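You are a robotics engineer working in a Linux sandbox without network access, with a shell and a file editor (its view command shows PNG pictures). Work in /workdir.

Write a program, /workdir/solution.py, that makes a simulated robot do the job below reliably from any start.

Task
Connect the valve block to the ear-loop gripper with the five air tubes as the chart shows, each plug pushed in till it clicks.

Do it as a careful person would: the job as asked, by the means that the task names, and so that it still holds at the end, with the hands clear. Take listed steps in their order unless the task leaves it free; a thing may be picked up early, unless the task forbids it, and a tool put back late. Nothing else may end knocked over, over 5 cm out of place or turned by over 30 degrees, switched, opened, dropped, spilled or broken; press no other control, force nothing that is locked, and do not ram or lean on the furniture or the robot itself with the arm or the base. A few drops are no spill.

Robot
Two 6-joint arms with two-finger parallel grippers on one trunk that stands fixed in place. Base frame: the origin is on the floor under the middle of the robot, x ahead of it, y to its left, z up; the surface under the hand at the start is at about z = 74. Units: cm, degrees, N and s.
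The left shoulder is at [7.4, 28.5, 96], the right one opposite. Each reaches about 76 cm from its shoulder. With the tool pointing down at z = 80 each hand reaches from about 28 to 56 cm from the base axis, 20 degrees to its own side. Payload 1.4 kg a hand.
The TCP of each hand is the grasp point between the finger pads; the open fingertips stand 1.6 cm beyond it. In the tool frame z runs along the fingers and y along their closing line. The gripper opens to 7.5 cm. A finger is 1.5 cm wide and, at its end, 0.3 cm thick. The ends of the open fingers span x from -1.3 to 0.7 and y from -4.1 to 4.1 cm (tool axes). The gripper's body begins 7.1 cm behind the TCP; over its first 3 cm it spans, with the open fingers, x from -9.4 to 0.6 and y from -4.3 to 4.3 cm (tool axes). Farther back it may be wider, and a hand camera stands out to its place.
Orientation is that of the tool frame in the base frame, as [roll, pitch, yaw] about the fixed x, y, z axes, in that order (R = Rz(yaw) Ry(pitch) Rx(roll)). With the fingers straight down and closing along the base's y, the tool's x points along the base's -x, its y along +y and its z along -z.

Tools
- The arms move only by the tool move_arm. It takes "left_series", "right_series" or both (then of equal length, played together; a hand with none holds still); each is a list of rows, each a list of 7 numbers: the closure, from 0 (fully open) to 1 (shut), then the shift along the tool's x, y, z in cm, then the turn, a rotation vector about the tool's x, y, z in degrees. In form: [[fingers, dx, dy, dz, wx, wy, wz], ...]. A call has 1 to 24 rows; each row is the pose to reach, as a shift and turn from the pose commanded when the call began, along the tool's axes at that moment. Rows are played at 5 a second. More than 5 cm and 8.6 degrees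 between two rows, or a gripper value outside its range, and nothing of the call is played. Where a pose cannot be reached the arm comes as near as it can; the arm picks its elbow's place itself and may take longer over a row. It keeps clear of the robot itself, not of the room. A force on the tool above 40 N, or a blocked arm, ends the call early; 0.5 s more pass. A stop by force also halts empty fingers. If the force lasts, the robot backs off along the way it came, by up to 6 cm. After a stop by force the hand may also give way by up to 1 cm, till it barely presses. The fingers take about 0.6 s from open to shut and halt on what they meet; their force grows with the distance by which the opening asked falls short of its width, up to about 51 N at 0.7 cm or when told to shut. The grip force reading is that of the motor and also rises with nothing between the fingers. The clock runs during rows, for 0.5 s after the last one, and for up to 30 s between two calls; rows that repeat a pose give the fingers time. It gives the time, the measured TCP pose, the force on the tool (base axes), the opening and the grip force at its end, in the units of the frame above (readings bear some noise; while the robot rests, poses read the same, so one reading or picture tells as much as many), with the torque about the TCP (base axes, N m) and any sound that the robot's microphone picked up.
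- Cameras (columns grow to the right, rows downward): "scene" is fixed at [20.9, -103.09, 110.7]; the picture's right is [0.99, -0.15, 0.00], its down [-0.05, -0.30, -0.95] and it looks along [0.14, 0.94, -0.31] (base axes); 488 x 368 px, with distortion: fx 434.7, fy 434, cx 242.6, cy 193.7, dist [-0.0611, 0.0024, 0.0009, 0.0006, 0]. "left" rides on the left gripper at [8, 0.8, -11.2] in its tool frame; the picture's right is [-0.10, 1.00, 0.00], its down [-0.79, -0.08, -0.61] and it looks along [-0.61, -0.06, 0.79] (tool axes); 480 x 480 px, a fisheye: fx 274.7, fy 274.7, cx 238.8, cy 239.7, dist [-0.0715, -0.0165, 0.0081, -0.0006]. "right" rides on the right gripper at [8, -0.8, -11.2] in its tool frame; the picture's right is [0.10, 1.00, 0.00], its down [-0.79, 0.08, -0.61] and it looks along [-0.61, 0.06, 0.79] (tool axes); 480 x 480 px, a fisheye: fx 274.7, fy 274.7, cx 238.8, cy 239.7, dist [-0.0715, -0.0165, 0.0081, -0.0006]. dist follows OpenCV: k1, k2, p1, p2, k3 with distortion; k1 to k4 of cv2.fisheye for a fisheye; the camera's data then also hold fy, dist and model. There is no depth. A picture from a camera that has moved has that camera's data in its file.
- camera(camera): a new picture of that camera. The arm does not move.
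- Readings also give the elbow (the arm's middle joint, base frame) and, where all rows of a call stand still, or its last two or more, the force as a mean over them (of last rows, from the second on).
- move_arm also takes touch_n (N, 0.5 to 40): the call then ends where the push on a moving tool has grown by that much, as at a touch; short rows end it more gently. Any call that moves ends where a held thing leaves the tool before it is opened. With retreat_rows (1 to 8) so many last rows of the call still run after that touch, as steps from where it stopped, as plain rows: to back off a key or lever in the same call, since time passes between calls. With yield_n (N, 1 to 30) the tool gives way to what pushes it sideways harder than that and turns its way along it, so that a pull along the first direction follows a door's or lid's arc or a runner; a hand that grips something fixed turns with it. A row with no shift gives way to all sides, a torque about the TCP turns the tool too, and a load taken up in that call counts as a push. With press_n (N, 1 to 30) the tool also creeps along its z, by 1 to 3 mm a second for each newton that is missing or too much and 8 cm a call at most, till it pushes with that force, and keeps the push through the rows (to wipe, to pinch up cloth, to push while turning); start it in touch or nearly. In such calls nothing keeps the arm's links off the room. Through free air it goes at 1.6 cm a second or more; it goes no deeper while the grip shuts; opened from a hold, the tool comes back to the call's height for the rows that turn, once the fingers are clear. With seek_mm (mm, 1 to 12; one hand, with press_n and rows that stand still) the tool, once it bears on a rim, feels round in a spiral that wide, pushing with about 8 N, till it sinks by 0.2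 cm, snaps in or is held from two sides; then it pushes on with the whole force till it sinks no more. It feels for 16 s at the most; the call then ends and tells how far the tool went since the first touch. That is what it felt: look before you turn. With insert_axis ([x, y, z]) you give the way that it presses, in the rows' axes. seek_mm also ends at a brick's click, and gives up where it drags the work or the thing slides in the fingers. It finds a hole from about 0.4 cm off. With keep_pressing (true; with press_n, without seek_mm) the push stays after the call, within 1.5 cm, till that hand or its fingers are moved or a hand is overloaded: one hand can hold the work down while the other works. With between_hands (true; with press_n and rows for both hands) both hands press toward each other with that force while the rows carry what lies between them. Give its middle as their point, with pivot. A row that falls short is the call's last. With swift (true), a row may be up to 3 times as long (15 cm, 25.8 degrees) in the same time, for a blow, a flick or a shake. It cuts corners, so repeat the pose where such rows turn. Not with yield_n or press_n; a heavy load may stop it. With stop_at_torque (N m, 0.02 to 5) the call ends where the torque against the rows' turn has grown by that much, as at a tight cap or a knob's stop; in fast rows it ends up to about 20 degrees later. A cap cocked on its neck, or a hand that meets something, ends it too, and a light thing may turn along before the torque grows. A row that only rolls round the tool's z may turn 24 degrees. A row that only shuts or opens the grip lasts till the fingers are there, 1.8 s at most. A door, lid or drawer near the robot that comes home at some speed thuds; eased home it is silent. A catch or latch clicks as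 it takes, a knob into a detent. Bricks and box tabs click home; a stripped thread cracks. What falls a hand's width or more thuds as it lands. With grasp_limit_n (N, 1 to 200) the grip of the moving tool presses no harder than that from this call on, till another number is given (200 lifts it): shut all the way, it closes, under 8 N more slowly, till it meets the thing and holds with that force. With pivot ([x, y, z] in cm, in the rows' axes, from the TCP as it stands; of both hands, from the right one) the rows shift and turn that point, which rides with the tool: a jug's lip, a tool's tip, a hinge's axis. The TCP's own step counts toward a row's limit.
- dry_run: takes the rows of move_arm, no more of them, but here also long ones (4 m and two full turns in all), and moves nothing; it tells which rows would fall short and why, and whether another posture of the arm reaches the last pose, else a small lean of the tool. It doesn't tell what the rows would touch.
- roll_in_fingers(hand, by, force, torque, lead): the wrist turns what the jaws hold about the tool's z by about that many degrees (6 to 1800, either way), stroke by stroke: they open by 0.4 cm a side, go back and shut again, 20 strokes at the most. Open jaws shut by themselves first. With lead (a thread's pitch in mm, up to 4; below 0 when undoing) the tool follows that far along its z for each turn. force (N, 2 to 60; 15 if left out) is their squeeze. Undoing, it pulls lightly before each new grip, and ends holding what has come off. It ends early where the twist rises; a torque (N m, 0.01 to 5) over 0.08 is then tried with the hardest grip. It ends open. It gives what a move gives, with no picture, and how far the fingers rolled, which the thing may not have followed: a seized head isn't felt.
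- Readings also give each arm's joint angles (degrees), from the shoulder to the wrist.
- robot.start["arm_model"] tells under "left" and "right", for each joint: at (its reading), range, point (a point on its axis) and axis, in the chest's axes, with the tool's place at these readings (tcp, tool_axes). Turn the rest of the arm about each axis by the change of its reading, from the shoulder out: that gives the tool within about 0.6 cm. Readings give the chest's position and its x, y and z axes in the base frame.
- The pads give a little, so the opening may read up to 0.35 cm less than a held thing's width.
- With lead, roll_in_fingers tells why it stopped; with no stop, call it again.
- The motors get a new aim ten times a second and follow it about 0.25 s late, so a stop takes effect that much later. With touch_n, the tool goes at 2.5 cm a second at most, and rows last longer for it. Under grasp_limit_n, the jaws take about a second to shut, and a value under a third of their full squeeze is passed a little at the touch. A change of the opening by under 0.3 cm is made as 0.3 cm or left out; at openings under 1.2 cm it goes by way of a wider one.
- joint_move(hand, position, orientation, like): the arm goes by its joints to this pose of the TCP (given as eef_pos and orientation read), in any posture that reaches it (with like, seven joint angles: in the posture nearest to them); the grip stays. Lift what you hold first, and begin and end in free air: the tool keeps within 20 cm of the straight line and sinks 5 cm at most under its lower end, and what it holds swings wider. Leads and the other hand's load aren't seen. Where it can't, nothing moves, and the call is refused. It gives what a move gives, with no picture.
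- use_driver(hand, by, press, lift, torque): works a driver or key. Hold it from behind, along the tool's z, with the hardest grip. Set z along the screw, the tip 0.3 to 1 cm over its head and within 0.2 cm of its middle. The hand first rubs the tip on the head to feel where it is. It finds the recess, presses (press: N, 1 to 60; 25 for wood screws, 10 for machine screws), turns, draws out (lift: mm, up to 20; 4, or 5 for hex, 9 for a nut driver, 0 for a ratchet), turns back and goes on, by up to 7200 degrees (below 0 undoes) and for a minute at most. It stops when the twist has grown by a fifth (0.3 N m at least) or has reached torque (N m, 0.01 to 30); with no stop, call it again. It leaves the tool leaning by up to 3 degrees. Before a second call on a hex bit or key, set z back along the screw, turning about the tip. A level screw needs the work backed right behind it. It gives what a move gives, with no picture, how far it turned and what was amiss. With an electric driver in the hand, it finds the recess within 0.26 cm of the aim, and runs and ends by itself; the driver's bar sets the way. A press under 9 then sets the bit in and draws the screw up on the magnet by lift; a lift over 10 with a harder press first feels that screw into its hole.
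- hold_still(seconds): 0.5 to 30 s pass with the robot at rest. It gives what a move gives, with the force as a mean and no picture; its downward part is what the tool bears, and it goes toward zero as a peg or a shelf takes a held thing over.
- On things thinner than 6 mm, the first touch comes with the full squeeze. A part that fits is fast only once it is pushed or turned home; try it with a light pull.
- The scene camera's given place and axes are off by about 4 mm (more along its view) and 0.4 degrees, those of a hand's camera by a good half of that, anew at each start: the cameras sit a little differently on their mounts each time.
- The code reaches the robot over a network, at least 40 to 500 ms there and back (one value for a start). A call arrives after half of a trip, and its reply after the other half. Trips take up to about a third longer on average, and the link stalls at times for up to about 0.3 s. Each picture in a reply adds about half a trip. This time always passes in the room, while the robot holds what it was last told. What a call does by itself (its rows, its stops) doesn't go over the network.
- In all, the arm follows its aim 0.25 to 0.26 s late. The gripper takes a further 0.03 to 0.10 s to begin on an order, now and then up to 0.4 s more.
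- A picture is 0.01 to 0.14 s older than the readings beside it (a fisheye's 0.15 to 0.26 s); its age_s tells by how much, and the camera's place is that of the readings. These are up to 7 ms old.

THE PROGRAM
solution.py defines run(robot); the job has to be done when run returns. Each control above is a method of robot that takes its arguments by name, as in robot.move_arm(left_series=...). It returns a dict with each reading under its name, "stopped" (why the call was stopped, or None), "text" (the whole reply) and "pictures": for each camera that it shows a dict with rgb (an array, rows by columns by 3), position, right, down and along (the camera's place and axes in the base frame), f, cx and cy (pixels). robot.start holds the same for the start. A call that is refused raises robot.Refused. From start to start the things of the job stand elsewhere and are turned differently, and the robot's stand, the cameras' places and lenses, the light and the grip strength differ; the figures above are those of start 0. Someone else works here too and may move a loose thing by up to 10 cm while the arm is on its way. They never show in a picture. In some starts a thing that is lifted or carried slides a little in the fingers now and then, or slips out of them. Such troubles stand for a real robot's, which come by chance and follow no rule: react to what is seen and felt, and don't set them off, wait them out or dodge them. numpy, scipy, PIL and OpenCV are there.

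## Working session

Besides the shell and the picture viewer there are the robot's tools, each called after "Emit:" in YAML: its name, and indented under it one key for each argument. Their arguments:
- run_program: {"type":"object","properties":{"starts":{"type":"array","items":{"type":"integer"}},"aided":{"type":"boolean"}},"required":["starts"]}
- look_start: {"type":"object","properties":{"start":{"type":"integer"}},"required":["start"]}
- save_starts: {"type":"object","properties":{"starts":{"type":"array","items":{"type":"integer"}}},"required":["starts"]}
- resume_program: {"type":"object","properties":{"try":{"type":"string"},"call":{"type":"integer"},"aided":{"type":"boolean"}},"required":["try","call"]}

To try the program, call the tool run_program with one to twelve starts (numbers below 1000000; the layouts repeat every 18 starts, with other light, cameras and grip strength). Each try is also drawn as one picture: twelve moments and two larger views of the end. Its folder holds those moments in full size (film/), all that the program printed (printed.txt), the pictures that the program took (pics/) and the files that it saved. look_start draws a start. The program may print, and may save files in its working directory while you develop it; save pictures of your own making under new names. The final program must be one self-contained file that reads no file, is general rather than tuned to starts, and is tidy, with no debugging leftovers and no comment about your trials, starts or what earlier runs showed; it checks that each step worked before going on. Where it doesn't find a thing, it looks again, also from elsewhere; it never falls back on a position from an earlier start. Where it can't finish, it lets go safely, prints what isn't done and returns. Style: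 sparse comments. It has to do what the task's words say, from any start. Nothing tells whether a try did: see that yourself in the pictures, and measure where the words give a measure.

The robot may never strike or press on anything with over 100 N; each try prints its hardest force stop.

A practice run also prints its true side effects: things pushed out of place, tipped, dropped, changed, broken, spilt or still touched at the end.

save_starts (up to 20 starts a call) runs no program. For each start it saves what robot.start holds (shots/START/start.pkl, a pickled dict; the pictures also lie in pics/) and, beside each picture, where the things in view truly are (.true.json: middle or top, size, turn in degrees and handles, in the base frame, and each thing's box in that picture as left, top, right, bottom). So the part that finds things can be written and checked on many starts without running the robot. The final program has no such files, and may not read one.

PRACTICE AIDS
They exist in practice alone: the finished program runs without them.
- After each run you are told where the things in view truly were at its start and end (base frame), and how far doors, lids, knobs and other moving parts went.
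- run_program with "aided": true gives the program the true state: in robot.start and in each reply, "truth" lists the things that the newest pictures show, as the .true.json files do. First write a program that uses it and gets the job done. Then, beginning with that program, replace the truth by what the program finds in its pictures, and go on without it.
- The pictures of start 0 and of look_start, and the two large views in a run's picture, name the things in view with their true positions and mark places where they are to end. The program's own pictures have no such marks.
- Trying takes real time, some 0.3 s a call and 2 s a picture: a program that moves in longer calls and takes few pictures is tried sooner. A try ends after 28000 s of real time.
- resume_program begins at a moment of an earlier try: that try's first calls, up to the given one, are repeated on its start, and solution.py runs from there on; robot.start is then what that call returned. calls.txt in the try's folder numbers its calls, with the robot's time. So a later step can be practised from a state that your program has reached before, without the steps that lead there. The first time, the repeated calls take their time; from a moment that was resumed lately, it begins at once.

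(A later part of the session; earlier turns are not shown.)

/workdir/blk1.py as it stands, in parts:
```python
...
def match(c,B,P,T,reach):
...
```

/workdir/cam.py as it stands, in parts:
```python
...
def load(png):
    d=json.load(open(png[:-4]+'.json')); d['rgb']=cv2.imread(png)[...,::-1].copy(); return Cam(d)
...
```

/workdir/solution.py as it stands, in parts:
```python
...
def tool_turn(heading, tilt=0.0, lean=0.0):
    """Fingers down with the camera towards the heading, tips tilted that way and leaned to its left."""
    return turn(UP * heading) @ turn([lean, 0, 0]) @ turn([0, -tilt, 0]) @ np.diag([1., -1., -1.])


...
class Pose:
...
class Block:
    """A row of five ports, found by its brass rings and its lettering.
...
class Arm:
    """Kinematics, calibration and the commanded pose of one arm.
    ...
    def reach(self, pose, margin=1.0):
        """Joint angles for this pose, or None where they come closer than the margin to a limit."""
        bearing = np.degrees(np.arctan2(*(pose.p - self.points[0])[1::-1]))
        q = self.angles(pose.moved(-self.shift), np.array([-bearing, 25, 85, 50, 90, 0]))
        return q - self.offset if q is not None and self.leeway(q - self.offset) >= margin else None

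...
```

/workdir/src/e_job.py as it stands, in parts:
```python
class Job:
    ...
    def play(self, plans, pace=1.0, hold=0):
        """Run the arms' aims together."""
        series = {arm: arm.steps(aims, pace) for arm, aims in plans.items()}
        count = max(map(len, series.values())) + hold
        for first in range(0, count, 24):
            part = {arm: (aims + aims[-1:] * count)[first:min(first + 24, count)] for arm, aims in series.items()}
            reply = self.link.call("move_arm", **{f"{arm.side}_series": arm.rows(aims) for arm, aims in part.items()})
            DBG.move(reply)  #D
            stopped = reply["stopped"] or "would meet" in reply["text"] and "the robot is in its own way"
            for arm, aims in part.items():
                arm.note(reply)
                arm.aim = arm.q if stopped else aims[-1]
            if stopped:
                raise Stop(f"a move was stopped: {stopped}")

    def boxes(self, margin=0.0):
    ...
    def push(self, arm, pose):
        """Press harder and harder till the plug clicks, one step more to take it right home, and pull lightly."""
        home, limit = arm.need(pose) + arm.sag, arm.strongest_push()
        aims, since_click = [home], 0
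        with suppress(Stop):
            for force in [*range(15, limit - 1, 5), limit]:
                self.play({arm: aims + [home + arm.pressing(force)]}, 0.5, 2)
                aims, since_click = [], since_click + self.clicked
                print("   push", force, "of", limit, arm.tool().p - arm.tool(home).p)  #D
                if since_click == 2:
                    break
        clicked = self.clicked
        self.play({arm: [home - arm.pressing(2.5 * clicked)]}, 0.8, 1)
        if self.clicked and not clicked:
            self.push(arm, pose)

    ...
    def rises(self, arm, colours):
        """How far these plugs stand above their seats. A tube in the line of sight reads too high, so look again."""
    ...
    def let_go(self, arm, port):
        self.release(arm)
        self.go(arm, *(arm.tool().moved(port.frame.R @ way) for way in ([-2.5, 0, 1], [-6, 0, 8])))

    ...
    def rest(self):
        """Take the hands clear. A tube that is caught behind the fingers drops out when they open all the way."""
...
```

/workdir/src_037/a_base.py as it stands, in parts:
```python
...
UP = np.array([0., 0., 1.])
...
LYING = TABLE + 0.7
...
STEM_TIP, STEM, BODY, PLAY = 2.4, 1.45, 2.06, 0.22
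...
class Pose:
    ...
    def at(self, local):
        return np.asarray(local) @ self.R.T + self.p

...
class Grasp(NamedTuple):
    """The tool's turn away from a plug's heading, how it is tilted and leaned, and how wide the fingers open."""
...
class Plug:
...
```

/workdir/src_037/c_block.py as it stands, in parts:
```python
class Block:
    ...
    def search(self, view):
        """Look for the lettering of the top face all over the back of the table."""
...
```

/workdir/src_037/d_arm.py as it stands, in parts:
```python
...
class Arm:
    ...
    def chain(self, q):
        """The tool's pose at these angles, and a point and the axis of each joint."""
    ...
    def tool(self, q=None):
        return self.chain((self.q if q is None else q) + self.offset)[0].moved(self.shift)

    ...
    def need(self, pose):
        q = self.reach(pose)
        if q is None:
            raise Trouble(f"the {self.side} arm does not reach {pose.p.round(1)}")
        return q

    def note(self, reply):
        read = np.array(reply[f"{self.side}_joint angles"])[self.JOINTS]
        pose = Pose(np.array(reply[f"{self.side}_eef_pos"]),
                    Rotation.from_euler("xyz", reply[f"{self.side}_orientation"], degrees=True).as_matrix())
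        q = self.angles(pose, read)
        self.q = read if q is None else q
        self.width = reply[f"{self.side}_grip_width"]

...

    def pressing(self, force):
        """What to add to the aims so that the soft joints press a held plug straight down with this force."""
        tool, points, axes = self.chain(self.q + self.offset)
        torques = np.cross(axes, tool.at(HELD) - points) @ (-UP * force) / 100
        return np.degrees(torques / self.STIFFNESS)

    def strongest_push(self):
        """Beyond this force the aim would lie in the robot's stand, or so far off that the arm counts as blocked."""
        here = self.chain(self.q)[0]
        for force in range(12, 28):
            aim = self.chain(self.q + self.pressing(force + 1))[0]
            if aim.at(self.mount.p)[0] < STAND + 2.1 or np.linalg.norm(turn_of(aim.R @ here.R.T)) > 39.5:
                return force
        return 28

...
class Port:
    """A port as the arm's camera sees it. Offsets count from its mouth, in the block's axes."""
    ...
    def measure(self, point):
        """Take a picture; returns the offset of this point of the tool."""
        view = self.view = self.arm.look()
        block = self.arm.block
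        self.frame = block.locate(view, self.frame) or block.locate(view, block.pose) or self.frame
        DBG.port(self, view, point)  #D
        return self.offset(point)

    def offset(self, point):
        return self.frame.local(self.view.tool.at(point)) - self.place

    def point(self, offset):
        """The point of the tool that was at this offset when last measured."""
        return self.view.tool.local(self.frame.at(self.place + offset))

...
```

```bash
cd /workdir && grep -h "would meet" runs/*/log.txt | cut -c1-600 | tail -20; echo; grep -l "would meet" runs/*/log.txt | tail -20; echo; grep -n "STAND\b\|STAND =" src/a_base.py; cat src/a_base.py | head -70
```

```text
[323]    !! None ["right hand out of reach, approached as far as the arm can: row 1 (row 1: the arm would meet the robot's body; short by 0.4 cm and 3.0 degrees)"]
[324]    !! None ["right hand out of reach, approached as far as the arm can: row 1 (row 1: the arm would meet the robot's body; short by 0.5 cm and 3.0 degrees)"]
[325]    !! None ["right hand out of reach, approached as far as the arm can: row 1 (row 1: the arm would meet the robot's body; short by 0.5 cm and 3.0 degrees)"]
[326]    !! None ["right hand out of reach, approached as far as the arm can: row 1 (row 1: the arm would meet the robot's body; short by 0.9 cm and 3.0 degrees)"]
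[327]    !! None ["right hand out of reach, approached as far as the arm can: row 1 (row 1: the arm would meet the robot's body; short by 1.2 cm and 3.0 degrees)"]
[328]    !! None ["right hand out of reach, approached as far as the arm can: row 1 (row 1: the arm would meet the robot's body; short by 1.5 cm and 3.0 degrees)"]
[949]    !! None ["right hand out of reach, approached as far as the arm can: row 3 (row 3: the arm would meet the robot's body; short by 1.1 cm and 4.0 degrees)"]
[950]    !! None ["right hand out of reach, approached as far as the arm can: row 1 (row 1: the arm would meet the robot's body; short by 0.7 cm and 4.0 degrees)"]
[951]    !! None ["right hand out of reach, approached as far as the arm can: row 1 (row 1: the arm would meet the robot's body; short by 0.6 cm and 4.0 degrees)"]
[952]    !! None ["right hand out of reach, approached as far as the arm can: row 1 (row 1: the arm would meet the robot's body; short by 0.7 cm and 4.0 degrees)"]
[953]    !! None ["right hand out of reach, approached as far as the arm can: row 1 (row 1: the arm would meet the robot's body; short by 0.8 cm and 4.0 degrees)"]
[954]    !! None ["right hand out of reach, approached as far as the arm can: row 1 (row 1: the arm would meet the robot's body; short by 1.1 cm and 4.0 degrees)"]
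[955]    !! None ["right hand out of reach, approached as far as the arm can: row 1 (row 1: the arm would meet the robot's body; short by 1.3 cm and 4.0 degrees)"]
[964]    !! None ["right hand out of reach, approached as far as the arm can: row 3 (row 3: the arm would meet the robot's body; short by 0.6 cm and 2.0 degrees)"]
[965]    !! None ["right hand out of reach, approached as far as the arm can: row 1 (row 1: the arm would meet the robot's body; short by 0.6 cm and 2.0 degrees)"]
[966]    !! None ["right hand out of reach, approached as far as the arm can: row 1 (row 1: the arm would meet the robot's body; short by 0.5 cm and 2.0 degrees)"]
[967]    !! None ["right hand out of reach, approached as far as the arm can: row 1 (row 1: the arm would meet the robot's body; short by 0.8 cm and 2.0 degrees)"]
[968]    !! None ["right hand out of reach, approached as far as the arm can: row 1 (row 1: the arm would meet the robot's body; short by 1.1 cm and 2.0 degrees)"]
[969]    !! None ["right hand out of reach, approached as far as the arm can: row 1 (row 1: the arm would meet the robot's body; short by 1.4 cm and 2.0 degrees)"]
[970]    !! None ["right hand out of reach, approached as far as the arm can: row 1 (row 1: the arm would meet the robot's body; short by 1.6 cm and 2.0 degrees)"]

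runs/012_start0/log.txt
runs/023_start119/log.txt
runs/033_start9/log.txt

30:STAND_EDGE, STAND_FOOT, STAND = 16.4, 79.5, 17.2
"""Connect the valve block to the ear-loop gripper with the five air tubes.

Units are cm, degrees and N. The left hand serves the valve block, the right hand the gripper's block.
"""
import base64
import itertools
from collections import Counter
from contextlib import suppress
from dataclasses import dataclass, replace
from functools import cache, cached_property
from typing import NamedTuple

import cv2
import numpy as np
from scipy.optimize import least_squares
from scipy.spatial.transform import Rotation

PORTS = {"valve": ["1", "2", "3", "4", "5"], "gripper": ["LIFT", "TURN", "GRIP", "DRAW", "BLOW"]}
# The chart's rows: a tube's colour, and its ports on the valve block and on the gripper.
CHART = {"blue": ("1", "TURN"), "red": ("2", "LIFT"), "yellow": ("3", "DRAW"),
         "green": ("4", "BLOW"), "black": ("5", "GRIP")}
COLOURS = ["blue", "red", "yellow", "green", "black"]
CHROMA = np.array([[.14, .28, .57], [.67, .17, .16], [.52, .39, .08], [.18, .52, .30]]) - 1 / 3

UP = np.array([0., 0., 1.])
TABLE = 74.0
LYING = TABLE + 0.7
BLOCK_TOP = TABLE + 4.0
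# The robot's stand overhangs the table: its lower front edge, and how far ahead the hands keep.
STAND_EDGE, STAND_FOOT, STAND = 16.4, 79.5, 17.2
PITCH, FRONT = 4.2, 3.423
STEM_TIP, STEM, BODY, PLAY = 2.4, 1.45, 2.06, 0.22

# A plug is held with the tool tilted along it, so that the hand clears the table at the pick and at the port.
TILT = 35.0
AXIS = np.array([np.cos(np.radians(TILT)), 0, np.sin(np.radians(TILT))])
HELD = np.array([0.07, 0, 1.46])
TIGHT, NARROW, WIDE, BROAD = 2.2, 2.7, 3.7, 5.2
SWAYS = np.array([0, 5, -5, 10, -10])


class Trouble(Exception):
    """A step did not work; the job goes on from a new survey."""


class Stop(Trouble):
    """The robot ended a move early."""


def unit(v):
    return np.asarray(v, float) / np.linalg.norm(v)


def turn(vector):
    return Rotation.from_rotvec(vector, degrees=True).as_matrix()


def turn_of(R):
    return Rotation.from_matrix(R).as_rotvec(degrees=True)


def nearest_turn(axes):
    return Rotation.from_matrix(axes).as_matrix()


def level(heading):
    h = np.radians(heading)
    return np.stack([np.cos(h), np.sin(h), 0 * h], -1)
```

```bash
cd /workdir && cat > x_stop.py <<'EOF'
def body(job):
    arm = job.arms[1]
    arm.closure = 1.0
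    port = Port(arm, 'black')
    port.measure(np.array([0.1, 0, 1.6]))
    stem = port.point(-1.0 * UP)
    job.holding = arm, Plug('black', np.array([32, -26, LYING]), -90, 1, None), Grasp()
    _play = job.play
    def play(plans, *a, **k):
        try: _play(plans, *a, **k)
        finally:
            job.link.clicks = 0
            print('   play', arm.tool().p, 'aim', arm.tool(arm.aim).p, arm.aim - arm.q, DBG.last['right_contact_force'], arm.width, 'cam', arm.chain(arm.aim)[0].at(arm.mount.p))
    job.play = play
    pose = port.pose(port.point(-0.45 * UP), -UP * (0.45 + STEM + port.offset(stem)[2]), 50)
    q = arm.q; print('limit here', arm.strongest_push()); arm.q = arm.need(pose); print('limit there', arm.strongest_push()); arm.q = q
    job.push(arm, pose)
    print(DBG.last['text'])
EOF
python3 res2.py 040_start315 black:right,yellow:right,green:right x_stop.py
```

```text
99499 6434
```

Emit:
resume_program:
  try: "038_start315"
  call: 427
  aided: true

```text
start 315: the program ran to its end; ended at 777 s after 5 calls; force stops 0; side effects: air black b is still touched; air black tube is still touched; picture: runs/042_start315/film.png
truly, at the start (base frame, cm): blue air tube middle [25.6, -4.1, 74.3]; blue plug middle [28.5, 24.6, 74.7], turned -6.0 degrees; blue plug middle [22.7, -32.7, 74.7], turned -6.0 degrees; red air tube middle [32.4, -10.0, 74.3]; red plug middle [32.8, 18.8, 74.7], turned -1.0 degrees; red plug middle [32.0, -38.8, 74.7], turned -1.0 degrees; yellow air tube middle [19.3, -12.5, 74.3]; yellow plug middle [18.2, 16.3, 74.7], turned 2.0 degrees; yellow plug middle [20.4, -41.3, 74.7], turned 2.0 degrees; green air tube middle [37.6, -8.7, 74.3]; green plug middle [39.1, 20.0, 74.7], turned -3.0 degrees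; green plug middle [36.1, -37.5, 74.7], turned -3.0 degrees; black air tube middle [33.6, -22.0, 74.3]; black plug middle [33.9, 6.8, 74.7], turned -1.0 degrees; black plug middle [33.4, -50.8, 74.7], turned -1.0 degrees; tube chart middle [65.5, -11.7, 87.3], turned -92.0 degrees
truly, at the end (base frame, cm): blue air tube middle [42.8, -7.3, 80.8]; blue plug middle [44.5, 8.9, 78.7], turned 30.0 degrees; blue plug middle [44.5, -22.3, 78.7], turned 143.0 degrees; red air tube middle [40.5, -8.5, 79.4]; red plug middle [44.5, 4.7, 78.7], turned 28.0 degrees; red plug middle [44.5, -18.1, 78.7], turned 153.0 degrees; yellow air tube middle [32.4, -13.8, 78.2]; yellow plug middle [44.5, 0.5, 78.7], turned 30.0 degrees; yellow plug middle [20.8, -35.2, 74.8], turned -171.0 degrees; green air tube middle [40.9, -18.2, 78.5]; green plug middle [44.5, -3.7, 78.7], turned 32.0 degrees; green plug middle [36.5, -41.2, 74.8], turned 15.0 degrees; black air tube middle [48.0, -22.1, 82.0]; black plug middle [44.5, -7.9, 78.7], turned 27.0 degrees; black plug middle [44.5, -26.5, 78.7], turned 180.0 degrees; tube chart middle [65.5, -11.7, 87.3], turned -92.0 degrees
[5] SUM seated 7 t=777.1 real=42
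```

```bash
cd /workdir && cat runs/042_start315/log.txt
```

```text
[1]    tip [0.23 0.01 1.37] held [0.51 0.17] 0.59 w 1.22 m 16 true [44.6, -26.5, 78.9] 180.0 3
[1] limit here 28
[1] limit there 21
[2]    !! None ['heard: snap']
[2]    play [ 43.83 -26.55  80.11] aim [ 37.98 -27.1   75.37] [0.24 4.34 2.86 5.99 0.32 0.27] [-8.8, -0.3, 24.9] 1.25 cam [ 25.22 -28.19  81.79]
[2]    push 15 of 28 [ 0.35 -0.02 -0.02]
[3]    play [ 43.13 -26.57  79.47] aim [ 30.01 -27.83  73.27] [ 0.2   5.3   4.9  18.31 -0.07  0.13] [-0.4, -0.2, 21.8] 1.25 cam [ 19.78 -28.75  83.29]
[3]    push 20 of 28 [-0.35 -0.04 -0.67]
[4]    !! None ["right hand out of reach, approached as far as the arm can: row 2 (row 2: the arm would meet the robot's body; short by 0.4 cm and 1.0 degrees)"]
[4]    play [ 43.06 -26.57  79.39] aim [ 43.06 -26.57  79.39] [0. 0. 0. 0. 0. 0.] [1.4, 0.8, 25.7] 1.25 cam [ 29.34 -27.79  83.33]
[5]    play [ 43.09 -26.48  79.43] aim [ 43.47 -26.54  80.13] [-0.06 -1.11  0.21 -0.58  0.23  0.08] [2.5, -0.3, 23.2] 1.25 cam [ 29.66 -27.72  83.74]
[5] t: 777.1
left_eef_pos: [33.36, 22.31, 99.25]
left_orientation: [179.3, 3.2, 179.4]
left_contact_force: [0.1, 0.6, 0.5]
left_moment: [0.0, 0.01, 0.01]
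left_grip_width: 2.74
left_grasp_force: 0.1
left_joint angles: [14.5, 9.2, 0.0, 91.3, 76.5, 91.5, 13.8]
left_elbow: [12.0, 28.39, 122.1]
right_eef_pos: [42.76, -26.53, 79.28]
right_orientation: [-179.8, 37.4, -178.0]
right_contact_force: [2.5, -0.3, 23.2]
right_moment: [0.03, -0.31, 0.07]
right_grip_width: 1.25
right_grasp_force: 55.9
right_joint angles: [6.2, 18.6, 0.0, 137.4, -13.3, 92.8, 3.4]
right_elbow: [16.4, -28.91, 121.01]
right joints allow a turn about the tool's z of: [120.0, -130.0]
chest position: [-0.03, 0.02, 95.99]
chest axes: [[1.0, 0.0, 0.0003], [0.0, 1.0, -0.0002], [-0.0003, 0.0002, 1.0]]
[5] SUM seated 7 t=777.1 real=42
```

```bash
cd /workdir && python3 - <<'EOF'
import re
def sub(path, old, new):
    s=open(path).read(); assert s.count(old)==1,(path,old,s.count(old)); open(path,'w').write(s.replace(old,new))
sub('src/d_arm.py','''    def pressing(self, force):
        """What to add to the aims so that the soft joints press a held plug straight down with this force."""
        tool, points, axes = self.chain(self.q + self.offset)
''','''    def pressing(self, force, q=None):
        """What to add to the aims so that the soft joints press a held plug straight down with this force."""
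        tool, points, axes = self.chain((self.q if q is None else q) + self.offset)
''')
sub('src/d_arm.py','''    def strongest_push(self):
        """Beyond this force the aim would lie in the robot's stand, or so far off that the arm counts as blocked."""
        here = self.chain(self.q)[0]
        for force in range(12, 28):
            aim = self.chain(self.q + self.pressing(force + 1))[0]
''','''    def strongest_push(self, q):
        """Beyond this force the aim would lie in the robot's stand, or so far off that the arm counts as blocked."""
        here = self.chain(q)[0]
        for force in range(12, 28):
            aim = self.chain(q + self.pressing(force + 1, q))[0]
''')
sub('src/e_job.py','''        home, limit = arm.need(pose) + arm.sag, arm.strongest_push()
        aims, since_click = [home], 0
''','''        home = arm.need(pose) + arm.sag
        aims, since_click, limit = [home], 0, arm.strongest_push(home - arm.sag)
''')
sub('src/e_job.py','''            for arm, aims in part.items():
                arm.note(reply)
                arm.aim = arm.q if stopped else aims[-1]
''','''            for arm, aims in part.items():
                # A stop by force takes the strain off the arm; a row that falls short leaves it on.
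                strain = 0 if reply["stopped"] else arm.aim - arm.q
                arm.note(reply)
                arm.aim = arm.q + strain if stopped else aims[-1]
''')
EOF
cat > t46.py <<'EOF'
# limits before and after, from the logged pushes of a debug run
import pickle,sys,re,glob,collections
c=collections.Counter()
for f in sorted(glob.glob('runs/035_*/log.txt')):
    tilt=None
    for l in open(f):
        m=re.search(r'seat (\S+)',l)
        if m: tilt=m.group(1); first=True
        m=re.search(r'push (\d+) of (\d+)',l)
        if m and first: c[f[5:17],tilt,m.group(2)]+=1; first=False
for k in sorted(c): print(k,c[k])
EOF
python3 t46.py
```

```text
('035_start300', '35.0', '16') 1
('035_start300', '35.0', '17') 1
('035_start300', '35.0', '18') 1
('035_start300', '35.0', '19') 2
('035_start300', '35.0', '20') 1
('035_start300', '35.0', '21') 1
('035_start300', '35.0', '22') 1
('035_start300', '35.0', '23') 2
('035_start301', '35.0', '21') 6
('035_start301', '35.0', '22') 4
('035_start304', '28.0', '17') 1
('035_start304', '28.0', '19') 1
('035_start304', '35.0', '15') 2
('035_start304', '35.0', '16') 2
('035_start304', '35.0', '17') 2
('035_start304', '35.0', '22') 1
('035_start304', '35.0', '24') 4
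('035_start304', '42.0', '15') 1
('035_start304', '42.0', '16') 1
('035_start304', '60', '28') 2
('035_start306', '35.0', '21') 5
('035_start306', '35.0', '22') 1
('035_start306', '35.0', '23') 4
('035_start306', '60', '28') 2
('035_start307', '35.0', '15') 3
('035_start307', '35.0', '16') 1
('035_start307', '35.0', '17') 1
('035_start307', '35.0', '21') 1
('035_start307', '35.0', '23') 1
('035_start307', '35.0', '24') 3
('035_start309', '28.0', '20') 1
('035_start309', '35.0', '20') 4
('035_start309', '35.0', '21') 5
('035_start309', '35.0', '22') 1
```

```bash
cd /workdir && cat > t46.py <<'EOF'
import pickle,sys,glob,subprocess,numpy as np
subprocess.run(['python3','build.py','final'])
import importlib.util
spec=importlib.util.spec_from_file_location('S','solution.py'); S=importlib.util.module_from_spec(spec); sys.modules['S']=S; spec.loader.exec_module(S)
import re
for run in sorted(glob.glob('runs/035_*')):
    L=pickle.load(open(run+'/log.pkl','rb'))
    d=pickle.loads([e for e in L if e[0]=='state'][-1][2])
    arms={}
    for side,kind,s in zip(("left","right"),("valve","gripper"),d["arms"]):
        a=S.Arm.__new__(S.Arm); a.side,a.block,a.sign=side,S.Block(kind),1 if side=="left" else -1
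        for k,v in s.items():
            if k not in ("home","mount","block"): setattr(a,k,v)
        a.home,a.mount,a.block.pose=S.Pose(*s["home"]),S.Pose(*s["mount"]),S.Pose(*s["block"]); arms[side]=a
    pics={e[1]:e for e in L if e[0]=='pic'}
    out=[]
    for l in open(run+'/log.txt'):
        m=re.match(r'\[(\d+)\]\s+seat (\S+)',l)
        if m and int(m.group(1)) in pics:
            e=pics[int(m.group(1))]; a=arms[e[2]]; q=e[3]; tilt=float(m.group(2))
            t=a.tool(q); R=a.block.pose.R@S.tool_turn(180,tilt-90)
            pose=S.Pose(t.at(S.HELD)-S.UP*0.9-R@S.HELD,R)
            h=a.reach(pose)
            out.append(f"{tilt:.0f}:{a.strongest_push(q)}/{h is not None and a.strongest_push(h)}")
    print(run,' '.join(out))
EOF
python3 t46.py
```

```text
87491 6434
runs/035_start300 35:23/23 35:23/23 35:22/22 35:20/20 35:19/19 35:21/20 35:19/19 35:18/17 35:17/17 35:16/16
runs/035_start301 35:22/22 35:22/22 35:22/21 35:21/21 35:21/21 35:22/22 35:21/21 35:21/21 35:21/21 35:21/21
runs/035_start304 35:24/24 35:24/24 35:24/24 35:24/23 35:22/22 35:16/16 42:16/18 28:19/16 35:17/17 28:17/16 42:15/19 60:28/28 35:15/15 35:15/15 35:16/15 60:28/28 35:17/16
runs/035_start306 35:23/23 35:23/23 35:23/22 35:23/22 35:22/22 35:21/21 60:28/28 60:28/28 35:21/21 35:21/21 35:21/21 35:21/21
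runs/035_start307 35:24/24 35:24/24 35:24/24 35:23/23 35:21/21 35:17/17 35:16/16 35:15/15 35:15/15 35:15/15
runs/035_start309 35:22/21 35:21/21 35:21/21 35:21/21 35:21/20 35:21/20 35:20/20 35:20/20 35:20/20 28:20/18 35:20/20
```

```bash
cd /workdir && python3 - <<'EOF'
def sub(path, old, new):
    s=open(path).read(); assert s.count(old)==1,(path,old,s.count(old)); open(path,'w').write(s.replace(old,new))
sub('src/e_job.py','''        home = arm.need(pose) + arm.sag
        aims, since_click, limit = [home], 0, arm.strongest_push(home - arm.sag)
''','''        q = arm.need(pose)
        home, limit = q + arm.sag, arm.strongest_push(q)
        aims, since_click = [home], 0
''')
EOF
cat > x_stop.py <<'EOF'
def body(job):
    arm = job.arms[1]
    arm.closure = 1.0
    port = Port(arm, 'black')
    port.measure(np.array([0.1, 0, 1.6]))
    stem = port.point(-1.0 * UP)
    job.holding = arm, Plug('black', np.array([32, -26, LYING]), -90, 1, None), Grasp()
    _play = job.play
    def play(plans, *a, **k):
        try: _play(plans, *a, **k)
        finally:
            job.link.clicks = 0
            print('   play', arm.tool().p, 'aim', arm.tool(arm.aim).p, arm.aim - arm.q, DBG.last['right_contact_force'], arm.width, 'cam', arm.chain(arm.aim)[0].at(arm.mount.p))
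    job.play = play
    pose = port.pose(port.point(-0.45 * UP), -UP * (0.45 + STEM + port.offset(stem)[2]), 50)
    job.push(arm, pose)
    print('now too hard')
    arm.strongest_push = lambda q: 28
    job.push(arm, pose)
    job.let_go(arm, port)
    job.rises(arm, ['black'])
    job.rest()
EOF
python3 res2.py 040_start315 black:right,yellow:right,green:right x_stop.py
```

```text
99713 6434
```

Emit:
resume_program:
  try: "038_start315"
  call: 427
  aided: true

```text
start 315: the program ran to its end; ended at 794 s after 13 calls; force stops 0; side effects: none; picture: runs/043_start315/film.png
truly, at the start (base frame, cm): blue air tube middle [25.6, -4.1, 74.3]; blue plug middle [28.5, 24.6, 74.7], turned -6.0 degrees; blue plug middle [22.7, -32.7, 74.7], turned -6.0 degrees; red air tube middle [32.4, -10.0, 74.3]; red plug middle [32.8, 18.8, 74.7], turned -1.0 degrees; red plug middle [32.0, -38.8, 74.7], turned -1.0 degrees; yellow air tube middle [19.3, -12.5, 74.3]; yellow plug middle [18.2, 16.3, 74.7], turned 2.0 degrees; yellow plug middle [20.4, -41.3, 74.7], turned 2.0 degrees; green air tube middle [37.6, -8.7, 74.3]; green plug middle [39.1, 20.0, 74.7], turned -3.0 degrees; green plug middle [36.1, -37.5, 74.7], turned -3.0 degrees; black air tube middle [33.6, -22.0, 74.3]; black plug middle [33.9, 6.8, 74.7], turned -1.0 degrees; black plug middle [33.4, -50.8, 74.7], turned -1.0 degrees; tube chart middle [65.5, -11.7, 87.3], turned -92.0 degrees
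truly, at the end (base frame, cm): blue air tube middle [42.8, -7.3, 80.8]; blue plug middle [44.5, 8.9, 78.7], turned 30.0 degrees; blue plug middle [44.5, -22.3, 78.7], turned 143.0 degrees; red air tube middle [40.5, -8.5, 79.4]; red plug middle [44.5, 4.7, 78.7], turned 28.0 degrees; red plug middle [44.5, -18.1, 78.7], turned 153.0 degrees; yellow air tube middle [32.4, -13.8, 78.2]; yellow plug middle [44.5, 0.5, 78.7], turned 30.0 degrees; yellow plug middle [20.8, -35.2, 74.8], turned -171.0 degrees; green air tube middle [40.9, -18.2, 78.5]; green plug middle [44.5, -3.7, 78.7], turned 32.0 degrees; green plug middle [36.5, -41.2, 74.8], turned 15.0 degrees; black air tube middle [48.0, -21.8, 81.6]; black plug middle [44.5, -7.9, 78.7], turned 27.0 degrees; black plug middle [44.5, -26.5, 78.8], turned 180.0 degrees; tube chart middle [65.5, -11.7, 87.3], turned -92.0 degrees
[13] SUM seated 7 t=793.9 real=89
```

```bash
cd /workdir && cat runs/043_start315/log.txt
```

```text
[1]    tip [0.23 0.01 1.37] held [0.51 0.17] 0.59 w 1.22 m 16 true [44.6, -26.5, 78.9] 180.0 3
[2]    !! None ['heard: snap']
[2]    play [ 43.81 -26.58  80.02] aim [ 37.98 -27.1   75.37] [0.24 4.21 2.66 6.42 0.19 0.12] [-9.6, -0.4, 25.3] 1.25 cam [ 25.22 -28.19  81.79]
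[2]    push 15 of 21 [ 0.33 -0.05 -0.11]
[3]    play [ 43.09 -26.55  79.44] aim [ 29.28 -27.89  73.11] [ 0.1   5.64  4.74 19.92 -0.33 -0.1 ] [-1.9, -0.5, 22.9] 1.25 cam [ 19.32 -28.8   83.4 ]
[3]    push 21 of 21 [-0.38 -0.01 -0.69]
[4]    play [ 44.07 -26.5   80.42] aim [ 43.47 -26.54  80.13] [ 0.01 -0.15  0.18  1.37 -0.12 -0.12] [-1.6, 0.6, 1.2] 1.25 cam [ 29.66 -27.72  83.74]
[4] now too hard
[5]    play [ 43.43 -26.56  79.91] aim [ 33.47 -27.47  74.3 ] [ 0.07  4.33  3.8  14.02 -0.43  0.03] [-0.5, -0.1, 20.1] 1.25 cam [ 22.07 -28.5   82.95]
[5]    push 15 of 28 [-0.04 -0.02 -0.22]
[6]    play [ 43.17 -26.57  79.46] aim [ 30.42 -27.76  73.31] [ 0.04  5.13  4.94 17.5  -0.57  0.03] [-0.6, -0.6, 21.9] 1.25 cam [ 20.04 -28.71  83.17]
[6]    push 20 of 28 [-0.31 -0.03 -0.68]
[7]    play [ 43.08 -26.56  79.41] aim [ 27.32 -28.04  72.64] [ 0.01  6.6   6.09 20.96 -0.75  0.  ] [-1.3, 0.2, 26.4] 1.25 cam [ 18.09 -28.91  83.6 ]
[7]    push 25 of 28 [-0.4  -0.02 -0.73]
[8]    !! None ["right hand out of reach, approached as far as the arm can: row 1 (row 1: the arm would meet the robot's body; short by 1.9 cm and 4.0 degrees)"]
[8]    play [ 43.08 -26.56  79.41] aim [ 27.32 -28.04  72.64] [ 0.01  6.6   6.09 20.96 -0.75  0.  ] [-1.1, -0.3, 25.9] 1.25 cam [ 18.09 -28.91  83.6 ]
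[9]    play [ 44.1  -26.52  80.44] aim [ 43.47 -26.54  80.13] [ 0.04 -0.15  0.26  1.3  -0.07  0.06] [-2.6, 0.5, 4.0] 1.25 cam [ 29.66 -27.72  83.74]
[10]    play [ 44.1  -26.5   80.47] aim [ 43.47 -26.54  80.13] [ 0.03 -0.1   0.17  1.44 -0.02  0.12] [0.1, -0.2, -0.1] 2.74 cam [ 29.66 -27.72  83.74]
[11]    play [ 38.7  -26.75  88.89] aim [ 38.44 -26.54  89.2 ] [ 0.78 -0.45 -1.04  2.48  0.83  0.46] [1.5, -0.2, -0.3] 2.74 cam [ 24.44 -27.71  92.18]
[12]    rises {'black': 0.08} ['[44.5, -26.5, 78.8] 180.0 2']
[13]    play [ 33.63 -33.91  98.5 ] aim [ 34.1  -33.99  98.9 ] [-0.11  1.07 -2.21  1.12 -0.11 -0.01] [-5.4, 0.9, -2.4] 2.74 cam [ 25.81 -35.05 110.7 ]
[13] SUM seated 7 t=793.9 real=89
```

```bash
cd /workdir && python3 build.py final && awk 'length>120' solution.py | cut -c1-80 | head; grep -c DBG solution.py; grep -n "#D" solution.py | head; python3 -c "import solution" && cp solution.py final_044.py && rm -rf src_044 && cp -r src src_044 && diff final_037.py final_044.py; wc -l solution.py
```

```text
87492 6434
0
609c609
<     def pressing(self, force):
---
>     def pressing(self, force, q=None):
611c611
<         tool, points, axes = self.chain(self.q + self.offset)
---
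>         tool, points, axes = self.chain((self.q if q is None else q) + self.offset)
615c615
<     def strongest_push(self):
---
>     def strongest_push(self, q):
617c617
<         here = self.chain(self.q)[0]
---
>         here = self.chain(q)[0]
619c619
<             aim = self.chain(self.q + self.pressing(force + 1))[0]
---
>             aim = self.chain(q + self.pressing(force + 1, q))[0]
771a772,773
>                 # A stop by force takes the strain off the arm; a row that falls short leaves it on.
>                 strain = 0 if reply["stopped"] else arm.aim - arm.q
773c775
<                 arm.aim = arm.q if stopped else aims[-1]
---
>                 arm.aim = arm.q + strain if stopped else aims[-1]
1329c1331,1332
<         home, limit = arm.need(pose) + arm.sag, arm.strongest_push()
---
>         q = arm.need(pose)
>         home, limit = q + arm.sag, arm.strongest_push(q)
1649 solution.py
```

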